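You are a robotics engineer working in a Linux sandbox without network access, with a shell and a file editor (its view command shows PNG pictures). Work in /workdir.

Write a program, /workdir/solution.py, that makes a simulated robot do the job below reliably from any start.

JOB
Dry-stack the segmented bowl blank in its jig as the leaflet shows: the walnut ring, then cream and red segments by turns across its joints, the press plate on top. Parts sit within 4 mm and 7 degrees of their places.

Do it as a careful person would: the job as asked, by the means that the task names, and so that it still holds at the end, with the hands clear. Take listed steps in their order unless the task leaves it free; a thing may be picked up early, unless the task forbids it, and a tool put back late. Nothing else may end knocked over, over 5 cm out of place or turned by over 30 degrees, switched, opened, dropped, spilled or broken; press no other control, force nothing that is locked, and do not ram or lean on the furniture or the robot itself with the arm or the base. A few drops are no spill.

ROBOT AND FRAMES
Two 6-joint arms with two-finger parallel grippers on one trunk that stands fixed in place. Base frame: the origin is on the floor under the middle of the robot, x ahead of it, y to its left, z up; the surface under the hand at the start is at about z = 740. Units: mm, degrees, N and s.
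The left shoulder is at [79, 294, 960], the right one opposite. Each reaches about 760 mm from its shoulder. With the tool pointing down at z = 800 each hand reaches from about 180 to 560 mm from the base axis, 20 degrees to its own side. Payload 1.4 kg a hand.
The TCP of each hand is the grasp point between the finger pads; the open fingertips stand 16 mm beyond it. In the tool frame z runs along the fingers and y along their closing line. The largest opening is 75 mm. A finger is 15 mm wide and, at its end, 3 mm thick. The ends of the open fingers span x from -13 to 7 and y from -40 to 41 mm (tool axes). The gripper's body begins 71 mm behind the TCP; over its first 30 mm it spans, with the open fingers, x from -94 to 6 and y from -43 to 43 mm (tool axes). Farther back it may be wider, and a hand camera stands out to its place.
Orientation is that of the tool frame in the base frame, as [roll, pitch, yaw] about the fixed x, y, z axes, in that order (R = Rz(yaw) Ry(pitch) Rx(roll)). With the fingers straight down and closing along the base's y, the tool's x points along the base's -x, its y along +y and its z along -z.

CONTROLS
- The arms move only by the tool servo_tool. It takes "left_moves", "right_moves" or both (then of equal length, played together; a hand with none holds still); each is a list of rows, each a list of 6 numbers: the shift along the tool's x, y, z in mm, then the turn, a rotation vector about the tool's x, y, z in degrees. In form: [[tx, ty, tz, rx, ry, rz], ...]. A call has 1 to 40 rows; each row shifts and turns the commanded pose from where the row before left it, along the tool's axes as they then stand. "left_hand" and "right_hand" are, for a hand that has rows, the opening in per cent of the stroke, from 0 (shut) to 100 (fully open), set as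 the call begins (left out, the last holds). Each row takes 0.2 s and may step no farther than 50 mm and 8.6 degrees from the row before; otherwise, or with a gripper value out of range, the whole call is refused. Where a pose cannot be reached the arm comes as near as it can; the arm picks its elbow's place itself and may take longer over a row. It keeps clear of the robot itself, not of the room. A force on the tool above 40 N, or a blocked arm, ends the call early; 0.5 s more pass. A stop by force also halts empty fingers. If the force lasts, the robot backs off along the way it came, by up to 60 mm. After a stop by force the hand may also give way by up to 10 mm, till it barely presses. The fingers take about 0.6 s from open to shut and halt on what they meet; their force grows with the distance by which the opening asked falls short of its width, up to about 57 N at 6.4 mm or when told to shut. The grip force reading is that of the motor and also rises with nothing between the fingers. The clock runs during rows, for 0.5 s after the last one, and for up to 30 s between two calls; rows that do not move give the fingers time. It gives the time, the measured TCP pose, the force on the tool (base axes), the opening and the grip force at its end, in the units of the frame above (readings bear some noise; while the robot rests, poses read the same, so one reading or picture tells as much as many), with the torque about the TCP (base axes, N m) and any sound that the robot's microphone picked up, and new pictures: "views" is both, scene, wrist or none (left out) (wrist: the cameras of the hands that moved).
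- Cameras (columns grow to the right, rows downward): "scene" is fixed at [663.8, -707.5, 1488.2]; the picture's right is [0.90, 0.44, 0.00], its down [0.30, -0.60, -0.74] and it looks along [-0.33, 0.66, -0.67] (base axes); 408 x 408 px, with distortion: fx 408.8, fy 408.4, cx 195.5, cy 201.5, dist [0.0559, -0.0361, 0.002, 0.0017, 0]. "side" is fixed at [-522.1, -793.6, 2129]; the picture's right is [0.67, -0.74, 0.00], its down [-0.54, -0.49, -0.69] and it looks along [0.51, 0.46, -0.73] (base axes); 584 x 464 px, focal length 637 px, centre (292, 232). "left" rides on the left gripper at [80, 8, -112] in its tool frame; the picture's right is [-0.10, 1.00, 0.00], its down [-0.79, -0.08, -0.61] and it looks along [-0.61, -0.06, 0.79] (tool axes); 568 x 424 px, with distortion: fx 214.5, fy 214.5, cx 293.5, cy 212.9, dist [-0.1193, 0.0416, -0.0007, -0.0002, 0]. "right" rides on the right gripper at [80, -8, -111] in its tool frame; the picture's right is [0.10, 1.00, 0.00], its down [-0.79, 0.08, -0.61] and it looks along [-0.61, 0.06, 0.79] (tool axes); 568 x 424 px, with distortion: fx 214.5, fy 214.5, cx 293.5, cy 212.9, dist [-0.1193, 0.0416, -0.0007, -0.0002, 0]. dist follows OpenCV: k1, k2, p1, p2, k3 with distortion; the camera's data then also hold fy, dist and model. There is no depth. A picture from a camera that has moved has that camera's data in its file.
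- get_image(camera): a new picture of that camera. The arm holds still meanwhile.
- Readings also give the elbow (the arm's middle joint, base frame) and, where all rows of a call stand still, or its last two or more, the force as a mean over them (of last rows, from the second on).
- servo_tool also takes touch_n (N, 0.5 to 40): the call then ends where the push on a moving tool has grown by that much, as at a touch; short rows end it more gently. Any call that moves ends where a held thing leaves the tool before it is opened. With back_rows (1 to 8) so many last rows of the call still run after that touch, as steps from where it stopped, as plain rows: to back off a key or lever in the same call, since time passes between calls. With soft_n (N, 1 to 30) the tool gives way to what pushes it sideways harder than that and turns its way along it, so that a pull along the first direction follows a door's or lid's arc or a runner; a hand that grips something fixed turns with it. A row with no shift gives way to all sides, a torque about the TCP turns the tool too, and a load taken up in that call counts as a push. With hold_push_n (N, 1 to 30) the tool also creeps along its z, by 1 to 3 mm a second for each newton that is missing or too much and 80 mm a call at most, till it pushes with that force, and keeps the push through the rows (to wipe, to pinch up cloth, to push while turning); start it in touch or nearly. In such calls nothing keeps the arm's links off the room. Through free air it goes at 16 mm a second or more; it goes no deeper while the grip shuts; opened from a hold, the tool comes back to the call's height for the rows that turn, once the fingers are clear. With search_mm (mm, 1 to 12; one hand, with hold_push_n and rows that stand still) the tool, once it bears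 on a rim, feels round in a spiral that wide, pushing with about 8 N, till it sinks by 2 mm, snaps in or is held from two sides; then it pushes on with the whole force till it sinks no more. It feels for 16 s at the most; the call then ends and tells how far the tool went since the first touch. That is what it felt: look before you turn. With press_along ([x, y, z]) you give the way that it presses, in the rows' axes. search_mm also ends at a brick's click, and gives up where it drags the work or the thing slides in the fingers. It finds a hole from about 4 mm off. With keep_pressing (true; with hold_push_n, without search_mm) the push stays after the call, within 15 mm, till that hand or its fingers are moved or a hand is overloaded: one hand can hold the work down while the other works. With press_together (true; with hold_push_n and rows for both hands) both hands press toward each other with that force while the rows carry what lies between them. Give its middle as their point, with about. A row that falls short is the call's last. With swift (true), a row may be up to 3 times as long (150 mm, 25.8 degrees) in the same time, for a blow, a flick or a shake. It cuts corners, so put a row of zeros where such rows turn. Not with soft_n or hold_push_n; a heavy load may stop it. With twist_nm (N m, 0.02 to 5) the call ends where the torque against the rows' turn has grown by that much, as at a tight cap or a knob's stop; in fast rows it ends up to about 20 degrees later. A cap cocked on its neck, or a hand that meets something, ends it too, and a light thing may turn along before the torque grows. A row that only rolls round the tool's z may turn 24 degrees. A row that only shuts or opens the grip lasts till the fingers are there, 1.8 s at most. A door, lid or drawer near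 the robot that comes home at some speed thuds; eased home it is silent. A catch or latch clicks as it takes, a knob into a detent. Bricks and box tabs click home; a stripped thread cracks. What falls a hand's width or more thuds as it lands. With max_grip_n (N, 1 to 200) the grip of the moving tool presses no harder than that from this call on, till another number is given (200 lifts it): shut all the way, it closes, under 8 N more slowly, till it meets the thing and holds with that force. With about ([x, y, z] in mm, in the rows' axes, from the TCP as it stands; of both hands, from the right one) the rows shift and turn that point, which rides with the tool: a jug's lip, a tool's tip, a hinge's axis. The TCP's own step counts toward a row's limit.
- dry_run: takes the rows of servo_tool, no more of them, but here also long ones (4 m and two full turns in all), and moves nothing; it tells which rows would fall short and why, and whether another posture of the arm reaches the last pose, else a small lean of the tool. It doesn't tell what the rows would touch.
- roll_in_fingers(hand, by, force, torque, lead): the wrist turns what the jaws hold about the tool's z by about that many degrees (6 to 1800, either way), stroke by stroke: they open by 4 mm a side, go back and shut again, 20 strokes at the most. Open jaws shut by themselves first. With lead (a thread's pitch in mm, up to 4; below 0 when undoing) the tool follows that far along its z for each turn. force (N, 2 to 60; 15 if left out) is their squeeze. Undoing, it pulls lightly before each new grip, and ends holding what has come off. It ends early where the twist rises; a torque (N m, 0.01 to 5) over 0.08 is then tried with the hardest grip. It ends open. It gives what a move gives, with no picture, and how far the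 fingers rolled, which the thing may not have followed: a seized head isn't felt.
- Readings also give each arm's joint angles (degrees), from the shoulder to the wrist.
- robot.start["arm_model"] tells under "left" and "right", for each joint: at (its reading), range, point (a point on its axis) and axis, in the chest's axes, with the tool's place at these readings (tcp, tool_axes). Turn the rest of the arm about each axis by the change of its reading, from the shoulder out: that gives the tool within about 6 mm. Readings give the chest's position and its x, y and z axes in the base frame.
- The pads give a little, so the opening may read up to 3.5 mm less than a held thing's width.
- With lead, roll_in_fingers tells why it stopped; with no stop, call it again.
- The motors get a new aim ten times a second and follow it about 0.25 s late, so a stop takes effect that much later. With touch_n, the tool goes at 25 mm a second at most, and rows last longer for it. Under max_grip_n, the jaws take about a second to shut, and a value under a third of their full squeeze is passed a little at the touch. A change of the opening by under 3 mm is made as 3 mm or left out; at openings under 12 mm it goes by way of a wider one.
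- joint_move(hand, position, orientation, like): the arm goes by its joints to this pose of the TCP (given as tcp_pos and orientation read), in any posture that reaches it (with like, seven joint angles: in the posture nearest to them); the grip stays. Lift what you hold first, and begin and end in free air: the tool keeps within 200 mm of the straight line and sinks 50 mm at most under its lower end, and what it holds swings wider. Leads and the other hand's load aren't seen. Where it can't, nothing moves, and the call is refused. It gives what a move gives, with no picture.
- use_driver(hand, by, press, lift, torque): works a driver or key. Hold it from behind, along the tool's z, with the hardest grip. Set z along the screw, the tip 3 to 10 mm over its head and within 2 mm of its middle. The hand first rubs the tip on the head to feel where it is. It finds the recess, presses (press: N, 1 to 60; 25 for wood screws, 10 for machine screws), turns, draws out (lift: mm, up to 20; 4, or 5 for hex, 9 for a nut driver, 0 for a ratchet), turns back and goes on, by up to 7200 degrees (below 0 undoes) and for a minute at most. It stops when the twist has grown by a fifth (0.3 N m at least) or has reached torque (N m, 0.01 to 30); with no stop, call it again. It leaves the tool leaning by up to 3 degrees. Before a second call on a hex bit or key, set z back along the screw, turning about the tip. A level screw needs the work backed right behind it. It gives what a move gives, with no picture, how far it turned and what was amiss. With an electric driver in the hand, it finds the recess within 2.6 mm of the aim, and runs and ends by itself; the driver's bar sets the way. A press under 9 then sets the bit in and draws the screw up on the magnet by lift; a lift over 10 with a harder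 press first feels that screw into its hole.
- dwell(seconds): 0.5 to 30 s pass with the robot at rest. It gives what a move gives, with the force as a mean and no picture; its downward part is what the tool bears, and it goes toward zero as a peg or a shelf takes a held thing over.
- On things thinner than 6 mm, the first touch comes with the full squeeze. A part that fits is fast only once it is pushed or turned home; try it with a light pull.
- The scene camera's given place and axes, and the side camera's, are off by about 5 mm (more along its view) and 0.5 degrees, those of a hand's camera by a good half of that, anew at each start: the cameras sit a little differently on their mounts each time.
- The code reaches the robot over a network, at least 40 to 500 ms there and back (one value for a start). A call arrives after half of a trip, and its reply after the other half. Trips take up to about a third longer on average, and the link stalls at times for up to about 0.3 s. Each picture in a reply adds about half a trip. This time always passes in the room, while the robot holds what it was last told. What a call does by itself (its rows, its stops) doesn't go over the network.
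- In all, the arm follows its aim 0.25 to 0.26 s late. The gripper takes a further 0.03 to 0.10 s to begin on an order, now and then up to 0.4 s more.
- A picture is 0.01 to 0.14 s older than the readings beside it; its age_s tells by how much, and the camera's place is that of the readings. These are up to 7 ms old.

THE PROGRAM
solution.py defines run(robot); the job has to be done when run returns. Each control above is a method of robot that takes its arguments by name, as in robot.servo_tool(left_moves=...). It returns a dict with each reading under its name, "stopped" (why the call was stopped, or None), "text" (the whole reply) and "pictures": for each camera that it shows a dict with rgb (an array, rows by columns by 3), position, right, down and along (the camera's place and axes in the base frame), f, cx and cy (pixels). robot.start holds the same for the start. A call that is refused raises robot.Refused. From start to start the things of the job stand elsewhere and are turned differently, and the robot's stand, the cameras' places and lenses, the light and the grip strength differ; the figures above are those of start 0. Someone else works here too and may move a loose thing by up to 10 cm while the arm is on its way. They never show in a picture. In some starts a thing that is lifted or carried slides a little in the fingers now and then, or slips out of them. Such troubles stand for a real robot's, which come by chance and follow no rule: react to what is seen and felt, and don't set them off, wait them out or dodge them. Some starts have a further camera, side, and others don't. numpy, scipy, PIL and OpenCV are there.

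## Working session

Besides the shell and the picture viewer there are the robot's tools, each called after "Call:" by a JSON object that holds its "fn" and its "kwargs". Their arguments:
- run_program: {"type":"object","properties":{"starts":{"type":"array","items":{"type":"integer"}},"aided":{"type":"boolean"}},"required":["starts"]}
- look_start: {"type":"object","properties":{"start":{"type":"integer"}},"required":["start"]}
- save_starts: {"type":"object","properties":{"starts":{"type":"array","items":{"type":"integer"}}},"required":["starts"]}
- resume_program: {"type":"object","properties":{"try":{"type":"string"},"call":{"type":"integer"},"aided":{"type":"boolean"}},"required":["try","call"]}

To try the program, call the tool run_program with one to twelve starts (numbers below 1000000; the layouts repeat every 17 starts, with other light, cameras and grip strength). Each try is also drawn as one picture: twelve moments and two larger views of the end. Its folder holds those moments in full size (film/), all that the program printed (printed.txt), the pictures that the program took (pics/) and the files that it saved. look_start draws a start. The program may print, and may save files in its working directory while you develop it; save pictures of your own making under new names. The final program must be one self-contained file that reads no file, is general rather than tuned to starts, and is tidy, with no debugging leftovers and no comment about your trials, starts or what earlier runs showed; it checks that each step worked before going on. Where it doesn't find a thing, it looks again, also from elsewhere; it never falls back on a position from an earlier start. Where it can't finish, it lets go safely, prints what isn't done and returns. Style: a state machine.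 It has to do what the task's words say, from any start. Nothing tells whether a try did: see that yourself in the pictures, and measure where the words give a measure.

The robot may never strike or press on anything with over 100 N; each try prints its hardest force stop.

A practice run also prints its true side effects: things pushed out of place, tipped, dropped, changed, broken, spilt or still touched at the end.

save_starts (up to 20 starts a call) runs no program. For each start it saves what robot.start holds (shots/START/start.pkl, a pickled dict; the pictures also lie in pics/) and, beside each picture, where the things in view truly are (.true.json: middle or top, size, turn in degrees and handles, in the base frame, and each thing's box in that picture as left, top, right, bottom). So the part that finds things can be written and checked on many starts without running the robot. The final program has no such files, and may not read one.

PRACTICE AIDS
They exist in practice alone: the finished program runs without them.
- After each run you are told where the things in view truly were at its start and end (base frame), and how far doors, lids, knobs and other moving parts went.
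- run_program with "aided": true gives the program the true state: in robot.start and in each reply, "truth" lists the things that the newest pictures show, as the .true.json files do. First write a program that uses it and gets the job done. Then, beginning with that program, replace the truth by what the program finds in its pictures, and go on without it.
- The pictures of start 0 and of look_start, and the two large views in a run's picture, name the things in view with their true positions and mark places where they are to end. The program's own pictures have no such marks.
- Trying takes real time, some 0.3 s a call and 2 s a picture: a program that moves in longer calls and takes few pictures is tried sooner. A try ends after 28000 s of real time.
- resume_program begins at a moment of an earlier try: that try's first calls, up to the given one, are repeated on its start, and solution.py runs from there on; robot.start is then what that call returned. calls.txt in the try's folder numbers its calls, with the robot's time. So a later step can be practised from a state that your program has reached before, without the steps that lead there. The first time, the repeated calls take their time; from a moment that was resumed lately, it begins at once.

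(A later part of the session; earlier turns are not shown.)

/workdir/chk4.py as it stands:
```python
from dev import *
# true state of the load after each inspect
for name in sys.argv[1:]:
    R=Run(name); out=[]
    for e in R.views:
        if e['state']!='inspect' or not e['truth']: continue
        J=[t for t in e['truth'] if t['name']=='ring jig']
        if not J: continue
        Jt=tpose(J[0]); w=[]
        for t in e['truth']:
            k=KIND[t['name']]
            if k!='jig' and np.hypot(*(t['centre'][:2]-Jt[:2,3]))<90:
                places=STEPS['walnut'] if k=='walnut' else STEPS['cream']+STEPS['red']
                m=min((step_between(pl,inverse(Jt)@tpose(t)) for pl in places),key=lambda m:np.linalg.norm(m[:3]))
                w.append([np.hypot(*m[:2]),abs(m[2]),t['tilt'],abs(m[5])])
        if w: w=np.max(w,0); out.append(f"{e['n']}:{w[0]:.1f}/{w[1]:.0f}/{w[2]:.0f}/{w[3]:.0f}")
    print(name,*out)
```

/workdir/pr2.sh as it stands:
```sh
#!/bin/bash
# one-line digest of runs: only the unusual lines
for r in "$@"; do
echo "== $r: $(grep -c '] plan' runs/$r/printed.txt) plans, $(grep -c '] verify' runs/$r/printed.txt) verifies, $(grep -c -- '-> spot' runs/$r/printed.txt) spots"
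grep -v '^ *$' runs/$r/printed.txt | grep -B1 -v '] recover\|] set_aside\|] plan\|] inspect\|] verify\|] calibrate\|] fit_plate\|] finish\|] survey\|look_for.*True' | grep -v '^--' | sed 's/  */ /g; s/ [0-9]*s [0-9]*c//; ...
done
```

Call:
{"fn": "run_program", "kwargs": {"starts": [16,50,47,44,13,19,20,21], "aided": true}}

```text
start 16: the program ran to its end; ended at 1919 s after 973 calls; force stops 0; side effects: none; picture: runs/024_start16/film.png
truly, at the start (base frame, mm): ring jig middle [480.0, 22.0, 779.0], turned -90.0 degrees; walnut segment middle [369.0, 217.0, 758.0], turned -90.0 degrees; walnut segment middle [371.0, 307.0, 758.0], turned -96.0 degrees; walnut segment middle [361.0, 430.0, 758.0], turned 149.0 degrees; walnut segment middle [437.0, 195.0, 758.0], turned 66.0 degrees; walnut segment middle [431.0, 306.0, 758.0], turned -88.0 degrees; walnut segment middle [432.0, 396.0, 758.0], turned -94.0 degrees; walnut segment middle [494.0, 215.0, 758.0], turned -87.0 degrees; walnut segment middle [589.0, 184.0, 758.0], turned 13.0 degrees; maple segment middle [398.0, -217.0, 758.0], turned 22.0 degrees; padauk segment middle [395.0, -318.0, 758.0], turned 110.0 degrees; maple segment middle [456.0, -188.0, 758.0], turned -80.0 degrees; padauk segment middle [479.0, -306.0, 758.0], turned -81.0 degrees; maple segment middle [520.0, -183.0, 758.0], turned -92.0 degrees; padauk segment middle [580.0, -355.0, 753.0], turned -172.0 degrees; maple segment middle [589.0, -152.0, 758.0], turned 91.0 degrees
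truly, at the end (base frame, mm): ring jig middle [434.0, 61.0, 779.0], turned -81.0 degrees; walnut segment middle [472.0, 34.0, 775.0], turned 54.0 degrees; walnut segment middle [406.0, 24.0, 775.0], turned -36.0 degrees; walnut segment middle [425.0, 107.0, 775.0], turned -171.0 degrees; walnut segment middle [479.0, 69.0, 775.0], turned 100.0 degrees; walnut segment middle [389.0, 54.0, 775.0], turned -81.0 degrees; walnut segment middle [396.0, 88.0, 775.0], turned -126.0 degrees; walnut segment middle [459.0, 98.0, 775.0], turned 144.0 degrees; walnut segment middle [442.0, 16.0, 775.0], turned 10.0 degrees; maple segment middle [463.0, 15.0, 793.0], turned 31.0 degrees; padauk segment middle [381.0, 72.0, 793.0], turned -103.0 degrees; maple segment middle [404.0, 105.0, 793.0], turned -148.0 degrees; padauk segment middle [422.0, 8.0, 793.0], turned -13.0 degrees; maple segment middle [390.0, 31.0, 793.0], turned -58.0 degrees; padauk segment middle [446.0, 112.0, 793.0], turned 166.0 degrees; maple segment middle [480.0, 89.0, 793.0], turned 122.0 degrees

start 50: the program ran to its end; ended at 2213 s after 1006 calls; force stops 0; side effects: none; picture: runs/024_start50/film.png
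truly, at the start (base frame, mm): ring jig middle [480.0, 22.0, 779.0], turned -90.0 degrees; walnut segment middle [369.0, 217.0, 758.0], turned -90.0 degrees; walnut segment middle [371.0, 307.0, 758.0], turned -96.0 degrees; walnut segment middle [361.0, 430.0, 758.0], turned 149.0 degrees; walnut segment middle [437.0, 195.0, 758.0], turned 66.0 degrees; walnut segment middle [431.0, 306.0, 758.0], turned -88.0 degrees; walnut segment middle [432.0, 396.0, 758.0], turned -94.0 degrees; walnut segment middle [494.0, 215.0, 758.0], turned -87.0 degrees; walnut segment middle [589.0, 184.0, 758.0], turned 13.0 degrees; maple segment middle [398.0, -217.0, 758.0], turned 22.0 degrees; padauk segment middle [395.0, -318.0, 758.0], turned 110.0 degrees; maple segment middle [456.0, -188.0, 758.0], turned -80.0 degrees; padauk segment middle [479.0, -306.0, 758.0], turned -81.0 degrees; maple segment middle [520.0, -183.0, 758.0], turned -92.0 degrees; padauk segment middle [580.0, -355.0, 753.0], turned -172.0 degrees; maple segment middle [589.0, -152.0, 758.0], turned 91.0 degrees
truly, at the end (base frame, mm): ring jig middle [430.0, 52.0, 779.0], turned -82.0 degrees; walnut segment middle [424.0, 97.0, 775.0], turned -172.0 degrees; walnut segment middle [385.0, 46.0, 775.0], turned -83.0 degrees; walnut segment middle [394.0, 80.0, 775.0], turned -127.0 degrees; walnut segment middle [476.0, 59.0, 775.0], turned 98.0 degrees; walnut segment middle [402.0, 15.0, 775.0], turned -37.0 degrees; walnut segment middle [468.0, 25.0, 775.0], turned 54.0 degrees; walnut segment middle [458.0, 90.0, 775.0], turned 143.0 degrees; walnut segment middle [438.0, 7.0, 775.0], turned 7.0 degrees; maple segment middle [457.0, 6.0, 793.0], turned 30.0 degrees; padauk segment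 middle [417.0, -1.0, 793.0], turned -15.0 degrees; maple segment middle [476.0, 80.0, 793.0], turned 120.0 degrees; padauk segment middle [378.0, 65.0, 793.0], turned -105.0 degrees; maple segment middle [385.0, 23.0, 793.0], turned -60.0 degrees; padauk segment middle [444.0, 104.0, 793.0], turned 166.0 degrees; maple segment middle [403.0, 98.0, 793.0], turned -149.0 degrees

start 47: the program ran to its end; ended at 2328 s after 1042 calls; force stops 0; side effects: none; picture: runs/024_start47/film.png
truly, at the start (base frame, mm): ring jig middle [504.0, 32.0, 779.0], turned -78.0 degrees; walnut segment middle [347.0, 233.0, 758.0], turned -48.0 degrees; walnut segment middle [377.0, 375.0, 758.0], turned -96.0 degrees; walnut segment middle [374.0, 440.0, 758.0], turned -95.0 degrees; walnut segment middle [415.0, 229.0, 758.0], turned 36.0 degrees; walnut segment middle [422.0, 343.0, 758.0], turned -94.0 degrees; walnut segment middle [435.0, 423.0, 758.0], turned 83.0 degrees; walnut segment middle [475.0, 245.0, 758.0], turned -93.0 degrees; walnut segment middle [547.0, 212.0, 758.0], turned -69.0 degrees; maple segment middle [369.0, -232.0, 758.0], turned -63.0 degrees; padauk segment middle [354.0, -309.0, 758.0], turned 158.0 degrees; maple segment middle [459.0, -206.0, 758.0], turned -84.0 degrees; padauk segment middle [469.0, -279.0, 758.0], turned -131.0 degrees; maple segment middle [523.0, -206.0, 758.0], turned -96.0 degrees; padauk segment middle [465.0, -413.0, 749.0], turned -68.0 degrees; maple segment middle [587.0, -206.0, 758.0], turned -95.0 degrees
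truly, at the end (base frame, mm): ring jig middle [448.0, 77.0, 779.0], turned -79.0 degrees; walnut segment middle [421.0, 40.0, 775.0], turned -34.0 degrees; walnut segment middle [486.0, 52.0, 775.0], turned 57.0 degrees; walnut segment middle [493.0, 87.0, 775.0], turned 101.0 degrees; walnut segment middle [410.0, 103.0, 775.0], turned -124.0 degrees; walnut segment middle [402.0, 69.0, 775.0], turned -79.0 degrees; walnut segment middle [439.0, 122.0, 775.0], turned -169.0 degrees; walnut segment middle [473.0, 116.0, 775.0], turned 146.0 degrees; walnut segment middle [457.0, 32.0, 775.0], turned 11.0 degrees; maple segment middle [478.0, 32.0, 793.0], turned 33.0 degrees; padauk segment middle [500.0, 67.0, 793.0], turned 79.0 degrees; maple segment middle [494.0, 106.0, 793.0], turned 125.0 degrees; padauk segment middle [395.0, 87.0, 793.0], turned -101.0 degrees; maple segment middle [403.0, 46.0, 793.0], turned -57.0 degrees; padauk segment middle [438.0, 25.0, 793.0], turned -11.0 degrees; maple segment middle [418.0, 121.0, 793.0], turned -146.0 degrees

start 44: the program ran to its end; ended at 1884 s after 967 calls; force stops 0; side effects: none; picture: runs/024_start44/film.png
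truly, at the start (base frame, mm): ring jig middle [452.0, 3.0, 779.0], turned 104.0 degrees; walnut segment middle [299.0, 167.0, 754.0], turned -162.0 degrees; walnut segment middle [352.0, 300.0, 758.0], turned 55.0 degrees; walnut segment middle [312.0, 404.0, 758.0], turned -83.0 degrees; walnut segment middle [388.0, 230.0, 758.0], turned -89.0 degrees; walnut segment middle [402.0, 334.0, 758.0], turned -78.0 degrees; walnut segment middle [375.0, 461.0, 758.0], turned 157.0 degrees; walnut segment middle [452.0, 236.0, 758.0], turned -81.0 degrees; walnut segment middle [557.0, 215.0, 758.0], turned -105.0 degrees; maple segment middle [325.0, -221.0, 758.0], turned -156.0 degrees; padauk segment middle [317.0, -384.0, 753.0], turned 171.0 degrees; maple segment middle [409.0, -206.0, 758.0], turned -84.0 degrees; padauk segment middle [409.0, -310.0, 758.0], turned -90.0 degrees; maple segment middle [473.0, -206.0, 758.0], turned -96.0 degrees; padauk segment middle [441.0, -412.0, 749.0], turned 74.0 degrees; maple segment middle [554.0, -246.0, 758.0], turned -69.0 degrees
truly, at the end (base frame, mm): ring jig middle [414.0, -29.0, 779.0], turned 96.0 degrees; walnut segment middle [385.0, -65.0, 775.0], turned -40.0 degrees; walnut segment middle [367.0, -34.0, 775.0], turned -84.0 degrees; walnut segment middle [442.0, 7.0, 775.0], turned 142.0 degrees; walnut segment middle [419.0, -75.0, 775.0], turned 6.0 degrees; walnut segment middle [450.0, -58.0, 775.0], turned 52.0 degrees; maple segment middle [389.0, 18.0, 793.0], turned -151.0 degrees; padauk segment middle [362.0, -14.0, 793.0], turned -107.0 degrees; maple segment middle [440.0, -77.0, 793.0], turned 29.0 degrees; padauk segment middle [466.0, -46.0, 793.0], turned 74.0 degrees; maple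 segment middle [367.0, -56.0, 793.0], turned -62.0 degrees; padauk segment middle [399.0, -81.0, 793.0], turned -17.0 degrees; maple segment middle [461.0, -4.0, 793.0], turned 119.0 degrees; padauk segment middle [429.0, 22.0, 793.0], turned 164.0 degrees; press plate middle [414.0, -29.0, 822.0], turned 82.0 degrees; walnut segments board middle [429.0, 329.0, 744.0], turned -85.0 degrees

start 13: the program ran to its end; ended at 2018 s after 1002 calls; force stops 0; side effects: none; picture: runs/024_start13/film.png
truly, at the start (base frame, mm): ring jig middle [504.0, 32.0, 779.0], turned -78.0 degrees; walnut segment middle [347.0, 233.0, 758.0], turned -48.0 degrees; walnut segment middle [377.0, 375.0, 758.0], turned -96.0 degrees; walnut segment middle [374.0, 440.0, 758.0], turned -95.0 degrees; walnut segment middle [415.0, 229.0, 758.0], turned 36.0 degrees; walnut segment middle [422.0, 343.0, 758.0], turned -94.0 degrees; walnut segment middle [435.0, 423.0, 758.0], turned 83.0 degrees; walnut segment middle [475.0, 245.0, 758.0], turned -93.0 degrees; walnut segment middle [547.0, 212.0, 758.0], turned -69.0 degrees; maple segment middle [369.0, -232.0, 758.0], turned -63.0 degrees; padauk segment middle [354.0, -309.0, 758.0], turned 158.0 degrees; maple segment middle [459.0, -206.0, 758.0], turned -84.0 degrees; padauk segment middle [469.0, -279.0, 758.0], turned -131.0 degrees; maple segment middle [523.0, -206.0, 758.0], turned -96.0 degrees; padauk segment middle [465.0, -413.0, 749.0], turned -68.0 degrees; maple segment middle [587.0, -206.0, 758.0], turned -95.0 degrees
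truly, at the end (base frame, mm): ring jig middle [442.0, 68.0, 779.0], turned -78.0 degrees; walnut segment middle [397.0, 60.0, 775.0], turned -78.0 degrees; walnut segment middle [466.0, 107.0, 775.0], turned 147.0 degrees; walnut segment middle [488.0, 78.0, 775.0], turned 102.0 degrees; walnut segment middle [416.0, 30.0, 775.0], turned -34.0 degrees; walnut segment middle [404.0, 94.0, 775.0], turned -123.0 degrees; walnut segment middle [480.0, 42.0, 775.0], turned 57.0 degrees; walnut segment middle [432.0, 113.0, 775.0], turned -168.0 degrees; walnut segment middle [451.0, 24.0, 775.0], turned 12.0 degrees; maple segment middle [473.0, 24.0, 793.0], turned 33.0 degrees; padauk segment middle [452.0, 121.0, 793.0], turned 170.0 degrees; maple segment middle [413.0, 114.0, 793.0], turned -145.0 degrees; padauk segment middle [390.0, 79.0, 793.0], turned -102.0 degrees; maple segment middle [486.0, 99.0, 793.0], turned 124.0 degrees; padauk segment middle [433.0, 15.0, 793.0], turned -12.0 degrees; maple segment middle [398.0, 39.0, 793.0], turned -57.0 degrees

start 19: the program ran to its end; ended at 1608 s after 747 calls; force stops 0; side effects: none; picture: runs/024_start19/film.png
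truly, at the start (base frame, mm): ring jig middle [387.0, 141.0, 779.0], turned 6.0 degrees; walnut segment middle [280.0, 308.0, 758.0], turned -89.0 degrees; walnut segment middle [280.0, 398.0, 758.0], turned -95.0 degrees; walnut segment middle [269.0, 463.0, 758.0], turned -180.0 degrees; walnut segment middle [328.0, 323.0, 758.0], turned -75.0 degrees; walnut segment middle [340.0, 398.0, 758.0], turned -87.0 degrees; walnut segment middle [356.0, 477.0, 758.0], turned -33.0 degrees; walnut segment middle [382.0, 336.0, 758.0], turned 80.0 degrees; walnut segment middle [450.0, 304.0, 758.0], turned 81.0 degrees; maple segment middle [262.0, -72.0, 758.0], turned 164.0 degrees; padauk segment middle [295.0, -229.0, 758.0], turned 128.0 degrees; maple segment middle [355.0, -92.0, 758.0], turned -82.0 degrees; padauk segment middle [328.0, -309.0, 749.0], turned -28.0 degrees; maple segment middle [419.0, -90.0, 758.0], turned -94.0 degrees; padauk segment middle [430.0, -257.0, 757.0], turned 92.0 degrees; maple segment middle [501.0, -119.0, 758.0], turned -8.0 degrees
truly, at the end (base frame, mm): ring jig middle [387.0, 141.0, 779.0], turned 6.0 degrees; walnut segment middle [423.0, 112.0, 775.0], turned 50.0 degrees; walnut segment middle [392.0, 95.0, 775.0], turned 5.0 degrees; walnut segment middle [434.0, 145.0, 775.0], turned 96.0 degrees; maple segment middle [361.0, 187.0, 793.0], turned -152.0 degrees; padauk segment middle [372.0, 91.0, 793.0], turned -15.0 degrees; maple segment middle [413.0, 94.0, 793.0], turned 28.0 degrees; padauk segment middle [440.0, 126.0, 793.0], turned 74.0 degrees; maple segment middle [339.0, 115.0, 793.0], turned -61.0 degrees; padauk segment middle [335.0, 156.0, 793.0], turned -106.0 degrees; maple segment middle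 [435.0, 166.0, 793.0], turned 119.0 degrees; padauk segment middle [402.0, 192.0, 793.0], turned 164.0 degrees; press plate middle [387.0, 141.0, 822.0], turned -70.0 degrees; walnut segments board middle [390.0, 403.0, 744.0], turned -90.0 degrees; top segments board middle [387.0, -143.0, 744.0], turned -88.0 degrees

start 20: the program ran to its end; ended at 2045 s after 953 calls; force stops 0; side effects: none; picture: runs/024_start20/film.png
truly, at the start (base frame, mm): ring jig middle [342.0, 136.0, 779.0], turned 27.0 degrees; walnut segment middle [203.0, 318.0, 758.0], turned -55.0 degrees; walnut segment middle [236.0, 452.0, 758.0], turned 67.0 degrees; walnut segment middle [223.0, 552.0, 758.0], turned 37.0 degrees; walnut segment middle [291.0, 341.0, 758.0], turned -97.0 degrees; walnut segment middle [295.0, 431.0, 758.0], turned -90.0 degrees; walnut segment middle [316.0, 553.0, 758.0], turned 37.0 degrees; walnut segment middle [356.0, 338.0, 758.0], turned -89.0 degrees; walnut segment middle [415.0, 362.0, 758.0], turned 12.0 degrees; maple segment middle [243.0, -24.0, 758.0], turned 149.0 degrees; padauk segment middle [230.0, -168.0, 758.0], turned 55.0 degrees; maple segment middle [309.0, -56.0, 758.0], turned -84.0 degrees; padauk segment middle [361.0, -266.0, 749.0], turned 19.0 degrees; maple segment middle [373.0, -56.0, 758.0], turned -96.0 degrees; padauk segment middle [378.0, -199.0, 758.0], turned -135.0 degrees; maple segment middle [463.0, -100.0, 758.0], turned -17.0 degrees
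truly, at the end (base frame, mm): ring jig middle [342.0, 136.0, 779.0], turned 27.0 degrees; walnut segment middle [364.0, 95.0, 775.0], turned 28.0 degrees; walnut segment middle [355.0, 180.0, 775.0], turned 163.0 degrees; walnut segment middle [320.0, 177.0, 775.0], turned -152.0 degrees; walnut segment middle [330.0, 92.0, 775.0], turned -18.0 degrees; walnut segment middle [386.0, 122.0, 775.0], turned 73.0 degrees; maple segment middle [338.0, 188.0, 793.0], turned -175.0 degrees; maple segment middle [396.0, 140.0, 793.0], turned 94.0 degrees; padauk segment middle [307.0, 94.0, 793.0], turned -41.0 degrees; maple segment middle [288.0, 131.0, 793.0], turned -85.0 degrees; padauk segment middle [383.0, 101.0, 793.0], turned 50.0 degrees; maple segment middle [346.0, 84.0, 793.0], turned 5.0 degrees; padauk segment middle [301.0, 170.0, 793.0], turned -130.0 degrees; press plate middle [342.0, 136.0, 822.0], turned 49.0 degrees; walnut segments board middle [345.0, 434.0, 744.0], turned -93.0 degrees; top segments board middle [340.0, -108.0, 744.0], turned -90.0 degrees

start 21: the program ran to its end; ended at 1693 s after 826 calls; force stops 0; side effects: none; picture: runs/024_start21/film.png
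truly, at the start (base frame, mm): ring jig middle [398.0, 107.0, 779.0], turned 135.0 degrees; walnut segment middle [274.0, 305.0, 758.0], turned -90.0 degrees; walnut segment middle [276.0, 395.0, 758.0], turned -96.0 degrees; walnut segment middle [273.0, 499.0, 758.0], turned -174.0 degrees; walnut segment middle [334.0, 304.0, 758.0], turned -95.0 degrees; walnut segment middle [336.0, 394.0, 758.0], turned -88.0 degrees; walnut segment middle [353.0, 473.0, 758.0], turned -37.0 degrees; walnut segment middle [414.0, 291.0, 758.0], turned -68.0 degrees; walnut segment middle [489.0, 280.0, 758.0], turned -142.0 degrees; maple segment middle [224.0, -112.0, 756.0], turned -109.0 degrees; padauk segment middle [259.0, -292.0, 755.0], turned 120.0 degrees; maple segment middle [340.0, -68.0, 758.0], turned -9.0 degrees; padauk segment middle [340.0, -151.0, 758.0], turned 78.0 degrees; maple segment middle [409.0, -104.0, 758.0], turned -90.0 degrees; padauk segment middle [412.0, -173.0, 758.0], turned 171.0 degrees; maple segment middle [472.0, -98.0, 758.0], turned -89.0 degrees
truly, at the end (base frame, mm): ring jig middle [398.0, 107.0, 779.0], turned 135.0 degrees; walnut segment middle [398.0, 153.0, 775.0], turned -179.0 degrees; walnut segment middle [444.0, 108.0, 775.0], turned 91.0 degrees; walnut segment middle [397.0, 61.0, 775.0], turned -1.0 degrees; walnut segment middle [430.0, 76.0, 775.0], turned 44.0 degrees; maple segment middle [449.0, 127.0, 793.0], turned 112.0 degrees; padauk segment middle [448.0, 86.0, 793.0], turned 65.0 degrees; maple segment middle [418.0, 57.0, 793.0], turned 22.0 degrees; padauk segment middle [420.0, 156.0, 793.0], turned 157.0 degrees; maple segment middle [349.0, 86.0, 793.0], turned -67.0 degrees; padauk segment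 middle [349.0, 128.0, 793.0], turned -113.0 degrees; maple segment middle [379.0, 157.0, 793.0], turned -158.0 degrees; padauk segment middle [378.0, 58.0, 793.0], turned -22.0 degrees; press plate middle [398.0, 107.0, 822.0], turned -176.0 degrees; walnut segments board middle [386.0, 398.0, 744.0], turned -91.0 degrees; top segments board middle [381.0, -159.0, 744.0], turned -84.0 degrees
```

```bash
cd /workdir; R=$(ls runs | grep ^024); ./pr2.sh $R; python chk4.py $R | awk '{print $1,$(NF-3),$(NF-2),$(NF-1),$NF}'
```

```text
== 024_start13: 26 plans, 11 verifies, 8 spots
[53] plan jig [504.7 30.8 765.6] tilt 0 left cost 1.2 lean 10 -> spot [435.4 70.8 765.6]
[73] draw_jig [504.7 30.8] -> [435.4 70.8] at [437.5 68.9 766.5]
[542] plan cream [365.5 -236.2 758.2] tilt 0 right cost 4.8 lean 20 -> jig [20.5 -49.4 27. ]
grip: the fingers do not hold the cream part
[856] plan jig [442.2 68.7 765.8] tilt 0 left cost 0.1 lean 35 -> spot [481.1 46.2 765.8]
[871] push_jig [442.2 68.7] -> [481.1 46.2] at [441.3 67.7 766. ]
push_jig: the left arm did not get where it was sent
[904] plan jig [441.5 68.9 766.8] tilt 0 left cost 0.1 lean 35 -> spot [480.5 46.4 766.8]
[920] push_jig [441.5 68.9] -> [480.5 46.4] at [441.7 68.6 765.8]
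push_jig: the left arm did not get where it was sent
[953] plan jig [442.1 68.2 766.8] tilt 0 left cost 0.1 lean 35 -> spot [481.1 45.7 766.8]
[968] push_jig [442.1 68.2] -> [481.1 45.7] at [441.9 68.4 765.8]
push_jig: the left arm did not get where it was sent
[1001] survey [('walnut', 8), ('cream', 4), ('red', 4), ('plate', 1)] merit 0.84
The blank is stacked and the press plate is on.
== 024_start16: 25 plans, 13 verifies, 8 spots
[54] plan jig [482.3 19.5 765.1] tilt 0 left cost 0.8 lean 0 -> spot [428.7 64.4 765.1]
[72] draw_jig [482.3 19.5] -> [428.7 64.4] at [430.6 62.4 764.9]
[830] plan jig [434.8 61.7 765.9] tilt 0 left cost 0.1 lean 35 -> spot [461.6 39.2 765.9]
[844] push_jig [434.8 61.7] -> [461.6 39.2] at [433.3 61.1 766.4]
push_jig: the left arm did not get where it was sent
[877] plan jig [434.1 62.1 764.8] tilt 0 left cost 0.1 lean 35 -> spot [460.9 39.6 764.8]
[892] push_jig [434.1 62.1] -> [460.9 39.6] at [433.2 60.2 766. ]
push_jig: the left arm did not get where it was sent
[925] plan jig [435.3 62.6 765.8] tilt 0 left cost 0.1 lean 35 -> spot [462.1 40.1 765.8]
[939] push_jig [435.3 62.6] -> [462.1 40.1] at [433.4 60.5 766.1]
push_jig: the left arm did not get where it was sent
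[972] survey [('walnut', 8), ('cream', 4), ('red', 4), ('plate', 1)] merit 0.92
The blank is stacked and the press plate is on.
== 024_start19: 21 plans, 6 verifies, 4 spots
[746] verify None worst [1.8 1.3 0.6 1.6]
The blank is stacked and the press plate is on.
== 024_start20: 26 plans, 9 verifies, 4 spots
[299] plan walnut [203. 317.9 758.1] tilt 0 left cost 7.9 lean 10 -> jig [-45.9 0. 9. ]
grip: the left arm was stopped: out of reach
[338] plan walnut [203.2 318.1 758.1] tilt 0 left cost 8.3 lean 10 -> jig [-45.9 0. 9. ]
grip: the left arm was stopped: out of reach
[378] plan walnut [205.2 317.6 758.1] tilt 0 left cost 8.4 lean 10 -> jig [-45.9 0. 9. ]
grip: the left arm was stopped: out of reach
[418] plan walnut [205.4 317.8 758.1] tilt 0 left cost 7.6 lean 10 -> jig [-45.9 0. 9. ]
grip: the left arm was stopped: out of reach
[519] plan cream [243. -23. 758.1] tilt 0 left cost 0.6 lean 10 -> jig [-20.5 49.4 27. ]
grip: the fingers are blocked on their way to the part
[952] verify None worst [1.4 1.2 0.5 1.4]
The blank is stacked and the press plate is on.
== 024_start21: 22 plans, 9 verifies, 5 spots
[825] verify None worst [2.1 1.1 0.7 1.5]
The blank is stacked and the press plate is on.
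== 024_start44: 23 plans, 11 verifies, 6 spots
[53] plan jig [453.2 0.3 765.1] tilt 0 right cost 1.0 lean 0 -> spot [411.1 -35.1 765.1]
[71] draw_jig [453.2 0.3] -> [411.1 -35.1] at [412.5 -33.3 765.6]
[814] plan jig [415.3 -30.4 765.8] tilt 1 right cost 0.1 lean 36 -> spot [434.4 -14.3 765.8]
[833] push_jig [415.3 -30.4] -> [434.4 -14.3] at [412.8 -31.1 764.5]
push_jig: the right arm did not get where it was sent
[866] plan jig [414.3 -32.5 765.7] tilt 0 right cost 0.1 lean 35 -> spot [433.4 -16.4 765.7]
[883] push_jig [414.3 -32.5] -> [433.4 -16.4] at [413.2 -31.4 764.6]
push_jig: the right arm did not get where it was sent
[916] plan jig [414.8 -32. 766. ] tilt 0 right cost 0.1 lean 35 -> spot [433.9 -16. 766. ]
[933] push_jig [414.8 -32. ] -> [433.9 -16. ] at [413.1 -30.9 764.6]
push_jig: the right arm did not get where it was sent
[966] survey [('walnut', 8), ('cream', 4), ('red', 4), ('plate', 1)] merit 0.87
The blank is stacked and the press plate is on.
== 024_start47: 26 plans, 13 verifies, 7 spots
[53] plan jig [503.4 30.7 766. ] tilt 0 left cost 1.2 lean 10 -> spot [442.1 82.1 766. ]
[72] draw_jig [503.4 30.7] -> [442.1 82.1] at [444.1 80.3 766.5]
[379] plan cream [582.1 -208.4 758.4] tilt 0 right cost 2.9 lean 10 -> jig [-49.4 -20.5 27. ]
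fit_segment: the part lies askew in the fingers
[898] plan jig [447.2 77.5 766.1] tilt 0 left cost 0.1 lean 35 -> spot [481.7 48.5 766.1]
[913] push_jig [447.2 77.5] -> [481.7 48.5] at [446.4 77.3 765.5]
push_jig: the left arm did not get where it was sent
[946] plan jig [446.3 76.7 766.9] tilt 0 left cost 0.1 lean 35 -> spot [480.8 47.8 766.9]
[960] push_jig [446.3 76.7] -> [480.8 47.8] at [446.2 77. 765.6]
push_jig: the left arm did not get where it was sent
[993] plan jig [447. 76.2 766.9] tilt 0 left cost 0.1 lean 35 -> spot [481.5 47.3 766.9]
[1008] push_jig [447. 76.2] -> [481.5 47.3] at [446.2 76.4 765.5]
push_jig: the left arm did not get where it was sent
[1041] survey [('walnut', 8), ('cream', 4), ('red', 4), ('plate', 1)] merit 0.88
The blank is stacked and the press plate is on.
== 024_start50: 26 plans, 11 verifies, 8 spots
[54] plan jig [480.9 20.1 766. ] tilt 0 left cost 0.8 lean 0 -> spot [424.6 52.6 766. ]
[73] draw_jig [480.9 20.1] -> [424.6 52.6] at [425.6 51.7 765.9]
[863] plan jig [430.8 52.7 766.1] tilt 0 left cost 0.1 lean 35 -> spot [457.6 30.2 766.1]
[876] push_jig [430.8 52.7] -> [457.6 30.2] at [429.6 51.4 766.3]
push_jig: the left arm did not get where it was sent
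[909] plan jig [431.2 53.3 765.9] tilt 0 left cost 0.1 lean 35 -> spot [458. 30.8 765.9]
[924] push_jig [431.2 53.3] -> [458. 30.8] at [430.1 51.5 766.3]
push_jig: the left arm did not get where it was sent
[957] plan jig [430.4 52.7 765.5] tilt 0 left cost 0.1 lean 35 -> spot [457.3 30.2 765.5]
[972] push_jig [430.4 52.7] -> [457.3 30.2] at [429.8 51.3 766.3]
push_jig: the left arm did not get where it was sent
[1005] survey [('walnut', 8), ('cream', 4), ('red', 4), ('plate', 1)] merit 0.87
The blank is stacked and the press plate is on.
024_start13 748:2.5/1/0/2 770:2.5/1/0/2 811:2.5/1/0/2 849:2.0/1/0/2
024_start16 738:2.1/1/0/1 757:2.1/1/0/1 790:2.1/1/0/1 823:2.1/1/0/1
024_start19 651:1.7/1/0/1 670:1.7/1/0/1 705:1.7/1/0/1 739:1.7/1/0/1Traceback (most recent call last):
  File "/workdir/chk4.py", line 11, in <module>
    k=KIND[t['name']]
      ~~~~^^^^^^^^^^^
KeyError: 'press plate'
```

```bash
cd /workdir && ls && wc -l src/*.py && cat src/60_job.py
```

```text
a1.py
aim0.py
aim1.py
aim2.py
aim3.py
aim4.py
aim5.py
an1.py
an2.py
an3.py
board.py
body0.py
body1.py
body2.py
body3.py
body4.py
body5.py
build.py
chk1.py
chk10.py
chk2.py
chk3.py
chk4.py
chk5.py
chk6.py
chk7.py
chk8.py
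chk9.py
cov0.py
cov1.py
cov2.py
cov3.py
cream0.py
cream1.py
crp0.py
crp1.py
dev.py
dims.py
drw0.py
edit.py
far0.py
find0.py
find1.py
find2.py
find3.py
grp0.py
hid0.py
hook.py
jig0.py
jig1.py
kin0.py
low0.py
low1.py
mea0.py
nud0.py
nud1.py
pics
plan0.py
plan1.py
plan2.py
plan3.py
plan4.py
plan5.py
plan6.py
plan7.py
plot.py
pr.sh
pr2.sh
probe_base.py
probe_ctl.py
probe_low.py
probe_low2.py
push0.py
rel0.py
runs
sheet.py
shots
show1.py
show2.py
show3.py
show4.py
show5.py
show6.py
slip0.py
solution.py
src
src_016
src_018
src_021
start0
struct.pkl
struct_fit.py
struct_fit2.py
tch0.py
tint0.py
tint1.py
tint2.py
trn0.py
truth.py
v
ver0.py
vis0.py
   135 src/00_geometry.py
   144 src/10_shapes.py
   254 src/20_vision.py
   364 src/25_finding.py
    98 src/30_calibration.py
   243 src/40_arm.py
   448 src/50_planning.py
   444 src/60_job.py
  2130 total


# ----------------------------------------------------------------- the job

ALONG_PADS = np.array([1, 0, 1, 0, 1, 0])  # the shifts and the turn that shutting fingers leave as they are


def backed_off(tool, distance):
    """The tool drawn back as nearly upward as the part between its fingers allows."""
    return shift(distance * unit(Z - tool[2, 1] * tool[:3, 1])) @ tool


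class Job:
    """The state machine. Each state is a method that returns the next one."""

    JIG_VIEWS = [(170, -100, 0), (145, -70, -20), (150, 0, -35), (200, 0, 0), (145, 70, -20), (170, 100, 0)]
    STACK_VIEWS = [(140, -80, -15), (140, 0, -30), (140, 80, -15)]
    TABLE_VIEWS = [(-20, 400, 0), (-30, 240, 6), (35, 250, 6), (20, 400, 0)]
    MOST_MISHAPS, MOST_MOVES, DRAWS_PER_STEP = 20, 70, 3

    def __init__(self, robot):
        self.arms = [Arm(robot, name) for name in ('left', 'right')]
        self.site = Site(self.arms)
        self.move = None
        self.hold = self.first_hold = None  # the held part's pose in the tool's frame: as last seen, as gripped
        self.touched_down = False
        self.jig_drawn, self.draws = np.zeros(3), []
        self.step = next(iter(STEPS))
        self.calibrated = self.surveyed = False
        self.mishaps = self.moves = self.most_seated = self.idle_moves = 0

    def run(self):
        state = self.calibrate
        while state:
            try:
                state = state()
            except Mishap as mishap:
                print(f'{state.__name__}: {mishap}')
                self.mishaps += 1
                self.surveyed = False
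                state = self.recover if self.mishaps < self.MOST_MISHAPS else self.finish

    # ---- states

    def calibrate(self):
        sightings = []
        for arm in self.arms:
            self.use(arm)
            arm.spread_fingers(STROKE)
            for height, roll, lean in self.JIG_VIEWS:
                view, fit = self.look_at_jig(height, roll * arm.side, lean)
                if fit.count > 90 and fit.support > 0.85:
                    sightings.append(Sighting(arm.calibration, arm.q, view, fit))
        if len(sightings) < len(self.JIG_VIEWS):
            raise Mishap('too few clear views of the jig')
        table = calibrate([arm.calibration for arm in self.arms], sightings)
        for arm in self.arms:
            arm.table = table
        self.site.move_jig(sightings[-1].pose)
        self.calibrated = True
        return self.survey

    def survey(self):
        """Finds every part anew, from ever more sides till all are found."""
        site, views = self.site, []
        site.parts = [part for part in site.parts if site.on_jig(part)]
        for roll in (0, 75, -75):
            for arm in sorted(self.arms, key=lambda arm: arm is not self.arm):
                self.use(arm)
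                arm.spread_fingers(STROKE)
                views.append(self.look_at_jig(150, roll, -10)[0])
                arm.spread_fingers(0)
                for yaw, reach, lean in self.TABLE_VIEWS:
                    point = arm_base(arm.side) + reach * direction(yaw * arm.side)
                    arm.travel(arm.vantage(point, 210, roll, lean))
                    views.append(arm.look())
            site.ground = Ground(views, self.arm.table)
            loose = site.find_loose(views)
            if len(site.parts) + sum(part.merit > 0.72 for part in loose) == sum(map(len, STEPS.values())):
                break
        site.parts += loose
        self.surveyed = True
        return self.plan

    def plan(self):
        site = self.site
        if not self.surveyed:
            return self.survey
        if site.next_step() != self.step:
            return self.verify
        self.move = self.jig_move()
        if self.move:
            return self.draw_jig if self.step else self.push_jig
        if self.step is None or self.moves == self.MOST_MOVES:
            return self.finish
        seated = len(site.progress()[0])
        if seated > self.most_seated:
            self.most_seated, self.idle_moves = seated, 0
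        moves = possible_moves(site, whim=max(self.idle_moves - 1, 0))
        self.move = next((move for move in moves if np.isfinite(move.cost)), None)
        if self.move is None:
            self.mishaps += self.MOST_MISHAPS // 4
            raise Mishap('no part that is needed next can be taken to its place')
        self.moves += 1
        self.idle_moves += 1
        return self.approach

    def verify(self):
        """Looks the stack over from several sides."""
        site = self.site
        self.arm.spread_fingers(STROKE)
        views = [self.look_at_jig(height, roll * self.arm.side, lean)[0] for height, roll, lean in self.STACK_VIEWS]
        site.align(views)
        exposed = site.exposed()
        doubtful = [part for part in exposed if not site.find_again(views, part)]
        for part in site.parts:
            if part.kind in LENGTHS and part not in exposed and site.in_a_place(part):
                site.gauge(views, part)
        site.find_seated(views)
        lost = [part.kind for part in doubtful if not self.look_for(part)]
        if lost:
            raise Mishap(f"gone from the stack: {', '.join(lost)}")
        self.step = site.next_step()
        return self.plan

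    def draw_jig(self):
        """Slides the jig into the arms' reach by its pin, bearing part of its weight."""
        way = self.reach_for_jig()
        self.arm.spread_fingers(0, rows=6)
        self.feel_hold()
        gained = self.arm.haul(way, JIG_LIFT)
        self.feel_hold()
        return self.leave_jig(gained)

    def push_jig(self):
        """Slides the jig back by its rim, which leaves the stack at rest."""
        way = self.reach_for_jig()
        gap = PUSH_GAP * unit(way)
        return self.leave_jig(self.arm.haul(way + gap) - gap)

    def approach(self):
        move, part = self.move, self.move.part
        view = self.hover()
        if self.site.on_jig(part):
            self.track_jig(view)
        if not (self.site.find_again([view], part) or self.look_for(part)):
            raise Mishap(f'the {part.kind} part is not where it was')
        turned = np.linalg.norm(step_between(move.origin, part.pose)[3:])
        return self.grip if turned < 12 and self.can_hold(part.pose, move.grip) else self.plan

    def grip(self):
        move, arm = self.move, self.arm
        tool = move.part.pose @ move.grip
        self.reach_for(tool)
        arm.spread_fingers(0, rows=6)
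        miss = step_between(np.eye(4), inverse(arm.pose) @ tool)
        self.hold = self.first_hold = moved(np.eye(4), miss * ALONG_PADS) @ inverse(move.grip)
        self.site.in_hand, self.touched_down = move.part, False
        self.feel_hold()
        arm.glide(backed_off(tool, 24), 7)
        return self.carry

    def carry(self):
        move, arm = self.move, self.arm
        arm.travel(self.tool_for(0 * Z), carry(self.hold, move.part.shape.corners))
        arm.anchor()
        self.feel_hold()
        if not move.in_jig:
            return self.set_aside
        view = arm.look()
        self.hold = self.first_hold = find_slide(view, move.part.shape, self.first_hold)
        self.take_aim(view)
        swung = np.linalg.norm(step_between(inverse(move.grip), self.hold)[3:])
        if swung > 8 or not self.can_hold(move.goal(), inverse(self.hold), least_room=-1.5):
            raise Mishap('the part cannot be put in its place as it is held')
        return self.fit_plate if move.part.kind == 'plate' else self.fit_segment

    def fit_segment(self):
        """Goes down outside the ring, slides in between the neighbours over the fence, and sets down."""
        ledge = WAY_INTO_RING * Y + (FENCE_HEIGHT if self.move.part.kind == 'walnut' else 0) * Z
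        above = (ledge + 4.5) * Z
        self.touch_down(ledge)
        self.bring(ledge * Y + above, 1.0)
        self.steer(ledge * Y + above, 0.9)
        self.bring(3 * Y + above, 0.9)
        self.arm.settle(self.tool_for(above), 0.7)
        self.lower(above)
        return self.release

    def fit_plate(self):
        above = (PIN_HEIGHT - 2 * THICKNESS + 3.5) * Z
        self.bring(above, 0.7)
        self.lower(above)
        return self.release

    def set_aside(self):
        self.bring(22 * Z, 2.0, 4.0)
        self.arm.glide(self.tool_for(-3 * Z), 4)
        return self.release

    def release(self):
        self.move.part.pose = self.arm.pose @ self.hold
        self.hold = self.site.in_hand = None
        self.open_and_leave()
        return self.inspect

    def inspect(self):
        """Checks that the part lies where it was put and that the others in the jig still do."""
        site, arm, part = self.site, self.arm, self.move.part
        if not self.move.in_jig:
            arm.glide(arm.lifted(arm.pose))
            if not (site.find_again([arm.look()], part) or self.look_for(part)):
                raise Mishap(f'the {part.kind} part is not where it was put')
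            return self.plan
        view, _ = self.look_at_jig(135, np.clip(arm.side * arm.q[5], -100, 100), 0)
        seen = {other: site.measure_near([view], other, site.others(other))
                for other in site.exposed() if site.shows(view, other)}
        if part not in seen or not all(found.merit > FAIR and site.in_a_place(found) for found in seen.values()):
            return self.verify
        for other, found in seen.items():
            other.pose = found.pose
        return self.plan

    def recover(self):
        """Takes a part that is still held to a free spot; otherwise frees the hand."""
        arm, move = self.arm, self.move
        if self.hold is not None and self.feels_part():
            spots = Options.on_table(self.site, move.part, Grips([inverse(self.hold)], [0], move.width), move.origin)
            efforts = spots.efforts[:, self.arms.index(arm), 0]
            move.aim_at(spots, efforts.argmin() if np.isfinite(efforts).any() else -1)
            return self.carry
        if self.hold is not None:
            self.site.parts.remove(move.part)
            self.hold = self.site.in_hand = None
        if 5 < arm.opening < STROKE - 2 * FINGER_ROOM and arm.squeeze > 5:
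            arm.spread_fingers(arm.opening + 2 * FINGER_ROOM)
        arm.glide(arm.lifted(backed_off(arm.pose, 15)), 7)
        return self.verify if self.calibrated else self.calibrate

    def finish(self):
        for step in (self.let_go, *(arm.park for arm in self.arms)):
            try:
                step()
            except Mishap as mishap:
                print(f'finish: {mishap}')
        empty = self.site.progress()[1] if self.site.jig else STEPS
        for kind, places in empty.items():
            print(f'not done: {len(places)} x {kind} not in place')
        if not empty:
            print('The blank is stacked and the press plate is on.')

    # ---- steps that states share

    def use(self, arm):
        for other in self.arms:
            if other is not arm:
                other.park()
        self.arm = arm

    def look_at_jig(self, height, roll, lean):
        """A view of the jig and its fit; where the jig isn't seen, it is sought all over the table."""
        arm, site = self.arm, self.site
        poses = [arm.vantage(site.jig.position, height, roll, lean)] if site.jig else []
        poses += [arm.vantage(np.array([330, y, 0]), 250, side_roll) for side_roll in (0, 70) for y in (100, -50, 250)]
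        for pose in poses:
            arm.travel(pose)
            view = arm.look()
            fit = site.track_jig(view) if self.calibrated else find_jig(view, site.jig and site.jig.pose)
            if fit:
                site.move_jig(fit.pose)
                return view, fit
        raise Mishap('the jig is not to be seen')

    def track_jig(self, view):
        if not self.site.track_jig(view):
            raise Mishap('the jig is not where it was')

    def look_for(self, part):
        """Looks for a part from straight above, from up to three sides, and forgets it if it isn't there."""
        merit = 0.0
        for roll in (0, 80, -80):
            if merit < FAIR:
                view = self.arm.look_down_on(part.position, roll)
                if self.site.on_jig(part):
                    self.track_jig(view)
                merit = self.site.find_again([view], part, max(merit, DOUBTFUL)) or merit
        if not merit:
            self.site.parts.remove(part)
        return merit > 0

    def jig_move(self):
        """A move of the jig into the arms' reach or, when all is stacked, back to about where it stood."""
        def from_home(place):
            return max(np.linalg.norm(place - site.jig.position + self.jig_drawn) - JIG_LEFT_OFF, 0)

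        site = self.site
        way = site.way_for_jig(site.out_of_reach if self.step else from_home)
        if way is None or self.draws.count(self.step) == self.DRAWS_PER_STEP:
            return None
        grips, end = Grips.of(site.jig) if self.step else Grips.pushing(site.jig, way), shift(way) @ site.jig.pose
        move = Move(site.jig, Options.as_it_lies(site, site.jig, grips),
                    Options(site, grips, [end], [site.effort(end, grips, [])]))
        return move if np.isfinite(move.cost) else None

    def reach_for_jig(self):
        """Brings the hand to the jig and returns the way that the jig has to go."""
        site, move = self.site, self.move
        self.draws.append(self.step)
        self.track_jig(self.hover())
        if site.jig.gap(move.origin[:3, 3]) > 10:
            raise Mishap('the jig has been moved')
        self.reach_for(site.jig.pose @ move.grip)
        return (move.goal() - site.jig.pose)[:3, 3] * (X + Y)

    def leave_jig(self, gained):
        self.site.move_jig(shift(gained) @ self.site.jig.pose)
        self.jig_drawn += gained
        self.open_and_leave()
        return self.verify

    def hover(self):
        """Takes the open hand to above the part that is to be moved, and looks."""
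        move = self.move
        self.use(move.arm)
        move.arm.spread_fingers(move.width + 2 * FINGER_ROOM)
        move.arm.travel(move.part.pose @ move.grip)
        move.arm.anchor()
        return move.arm.look()

    def reach_for(self, tool):
        """Brings the open fingers down round a part."""
        above = backed_off(tool, 26)
        self.arm.travel(tool)
        self.arm.glide(above)
        self.arm.settle(above, 2.0, 3.0)
        self.arm.glide(tool, 7)
        miss = step_between(self.arm.pose, tool)
        if miss[2] > -5:
            miss = self.arm.settle(tool, 1.8, 1.2)
        if np.linalg.norm(miss[:3]) > 4:
            raise Mishap('the fingers are blocked on their way to the part')

    def open_and_leave(self):
        self.arm.spread_fingers(self.move.width + 2 * FINGER_ROOM)
        self.arm.glide(backed_off(self.arm.pose, 28), 6)

    def let_go(self):
        """Lowers what is still held till it rests on something, and lets go."""
        if self.hold is not None and self.feels_part():
            down = (-4 * self.arm.pose[2, :3]).tolist() + [0.0] * 3
            try:
                self.arm.send([down] * 30, touch_n=6)
            except Mishap:
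                pass
            self.arm.anchor()
            self.open_and_leave()

    def can_hold(self, pose, grip, least_room=0.0):
        grips = Grips([grip], [0], self.move.width)
        effort = self.site.effort(pose, grips, self.site.others(self.move.part), least_room=least_room, leeway=3)
        return np.isfinite(effort[self.arms.index(self.arm), 0])

    def feels_part(self):
        return 4 < self.arm.opening < self.move.width + 6

    def feel_hold(self):
        if not self.feels_part():
            raise Mishap(f'the fingers do not hold the {self.move.part.kind} part')

    def take_aim(self, view):
        """Tells from the view where the jig is and, till a touch has told it better, how the part is held."""
        self.feel_hold()
        part = self.move.part
        others = [other for other in self.site.parts if other is not part and other.gap(view.tool[:3, 3]) < 80]
        fit = locate(view, part.shape, view.tool @ self.first_hold, hold_doubt(view.tool), others)
        if fit.support < 0.5 and fit.count >= FEWEST_PIECES:
            raise Mishap('the part lies askew in the fingers')
        if fit.support > 0.65 and not self.touched_down:
            self.hold = inverse(view.tool) @ fit.pose
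        part.pose = view.tool @ self.hold
        self.track_jig(view)

    def touch_down(self, ledge):
        """Rests the part on a ledge. Its height there tells how far it is from the camera, as no picture does."""
        for _ in range(3):
            self.bring(WAY_INTO_RING, 1.3, 3.5)
            self.arm.set_down(self.tool_for(ledge), 7.0, 2.0)
            view = self.arm.look()
            self.take_aim(view)
            held = view.tool @ self.hold
            miss, sight = (held - self.move.goal(ledge))[:3, 3], held[:3, 3] - view.eye
            if np.hypot(*miss[:2]) < 4.5 and abs(miss[2]) < 7:
                self.hold = inverse(view.tool) @ shift(-sight * miss[2] / sight[2]) @ held
                self.touched_down = True
                return
            self.arm.glide(shift(15 * Z) @ self.arm.pose, 4)
        raise Mishap('the part does not come to rest beside its place')

    def tool_for(self, offset):
        """The tool's pose that has the held part at this offset from its goal."""
        return self.move.goal(offset) @ inverse(self.hold)

    def bring(self, offset, level, height=2.0):
        tool = self.tool_for(offset)
        self.arm.glide(tool, 12 if np.linalg.norm((tool - self.arm.pose)[:3, 3]) > 20 else 4)
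        miss = self.arm.settle(tool, level, height)
        if np.hypot(*miss[:2]) > 4 or abs(miss[2]) > 2.5 * height:
            raise Mishap('the part is blocked on its way')

    def steer(self, offset, level):
        """Corrects the held part's place by pictures till it is within the tolerance."""
        for _ in range(3):
            self.take_aim(self.arm.look())
            miss = step_between(self.arm.pose, self.tool_for(offset))
            if np.linalg.norm(miss) > 5:
                self.bring(offset, level)
                continue
            if np.hypot(*miss[:2]) > 1.3 * level:
                self.arm.settle(self.tool_for(offset), level)
            if np.hypot(*miss[:2]) < 2.2 * level:
                return

    def lower(self, above):
        """Presses the part lightly into its place, and aims anew if it comes to rest too high or aside."""
        for attempt in range(3):
            if attempt:
                self.bring(above, 0.7)
            if self.move.part.kind == 'plate':
                self.steer(above, 0.5)
                self.arm.glide(self.tool_for(-6 * Z), 3)
            else:
                self.steer(above, 0.9)
                self.arm.set_down(self.tool_for(0 * Z), 3.5, 0.6)
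            self.feel_hold()
            miss = step_between(self.tool_for(0 * Z), self.arm.pose)
            if miss[2] < 3.5 + attempt and np.hypot(*miss[:2]) < 1.6 + 0.5 * attempt:
                self.arm.relax()
                return
        raise Mishap('the part does not go down into its place')


def run(robot):
    Job(robot).run()
```

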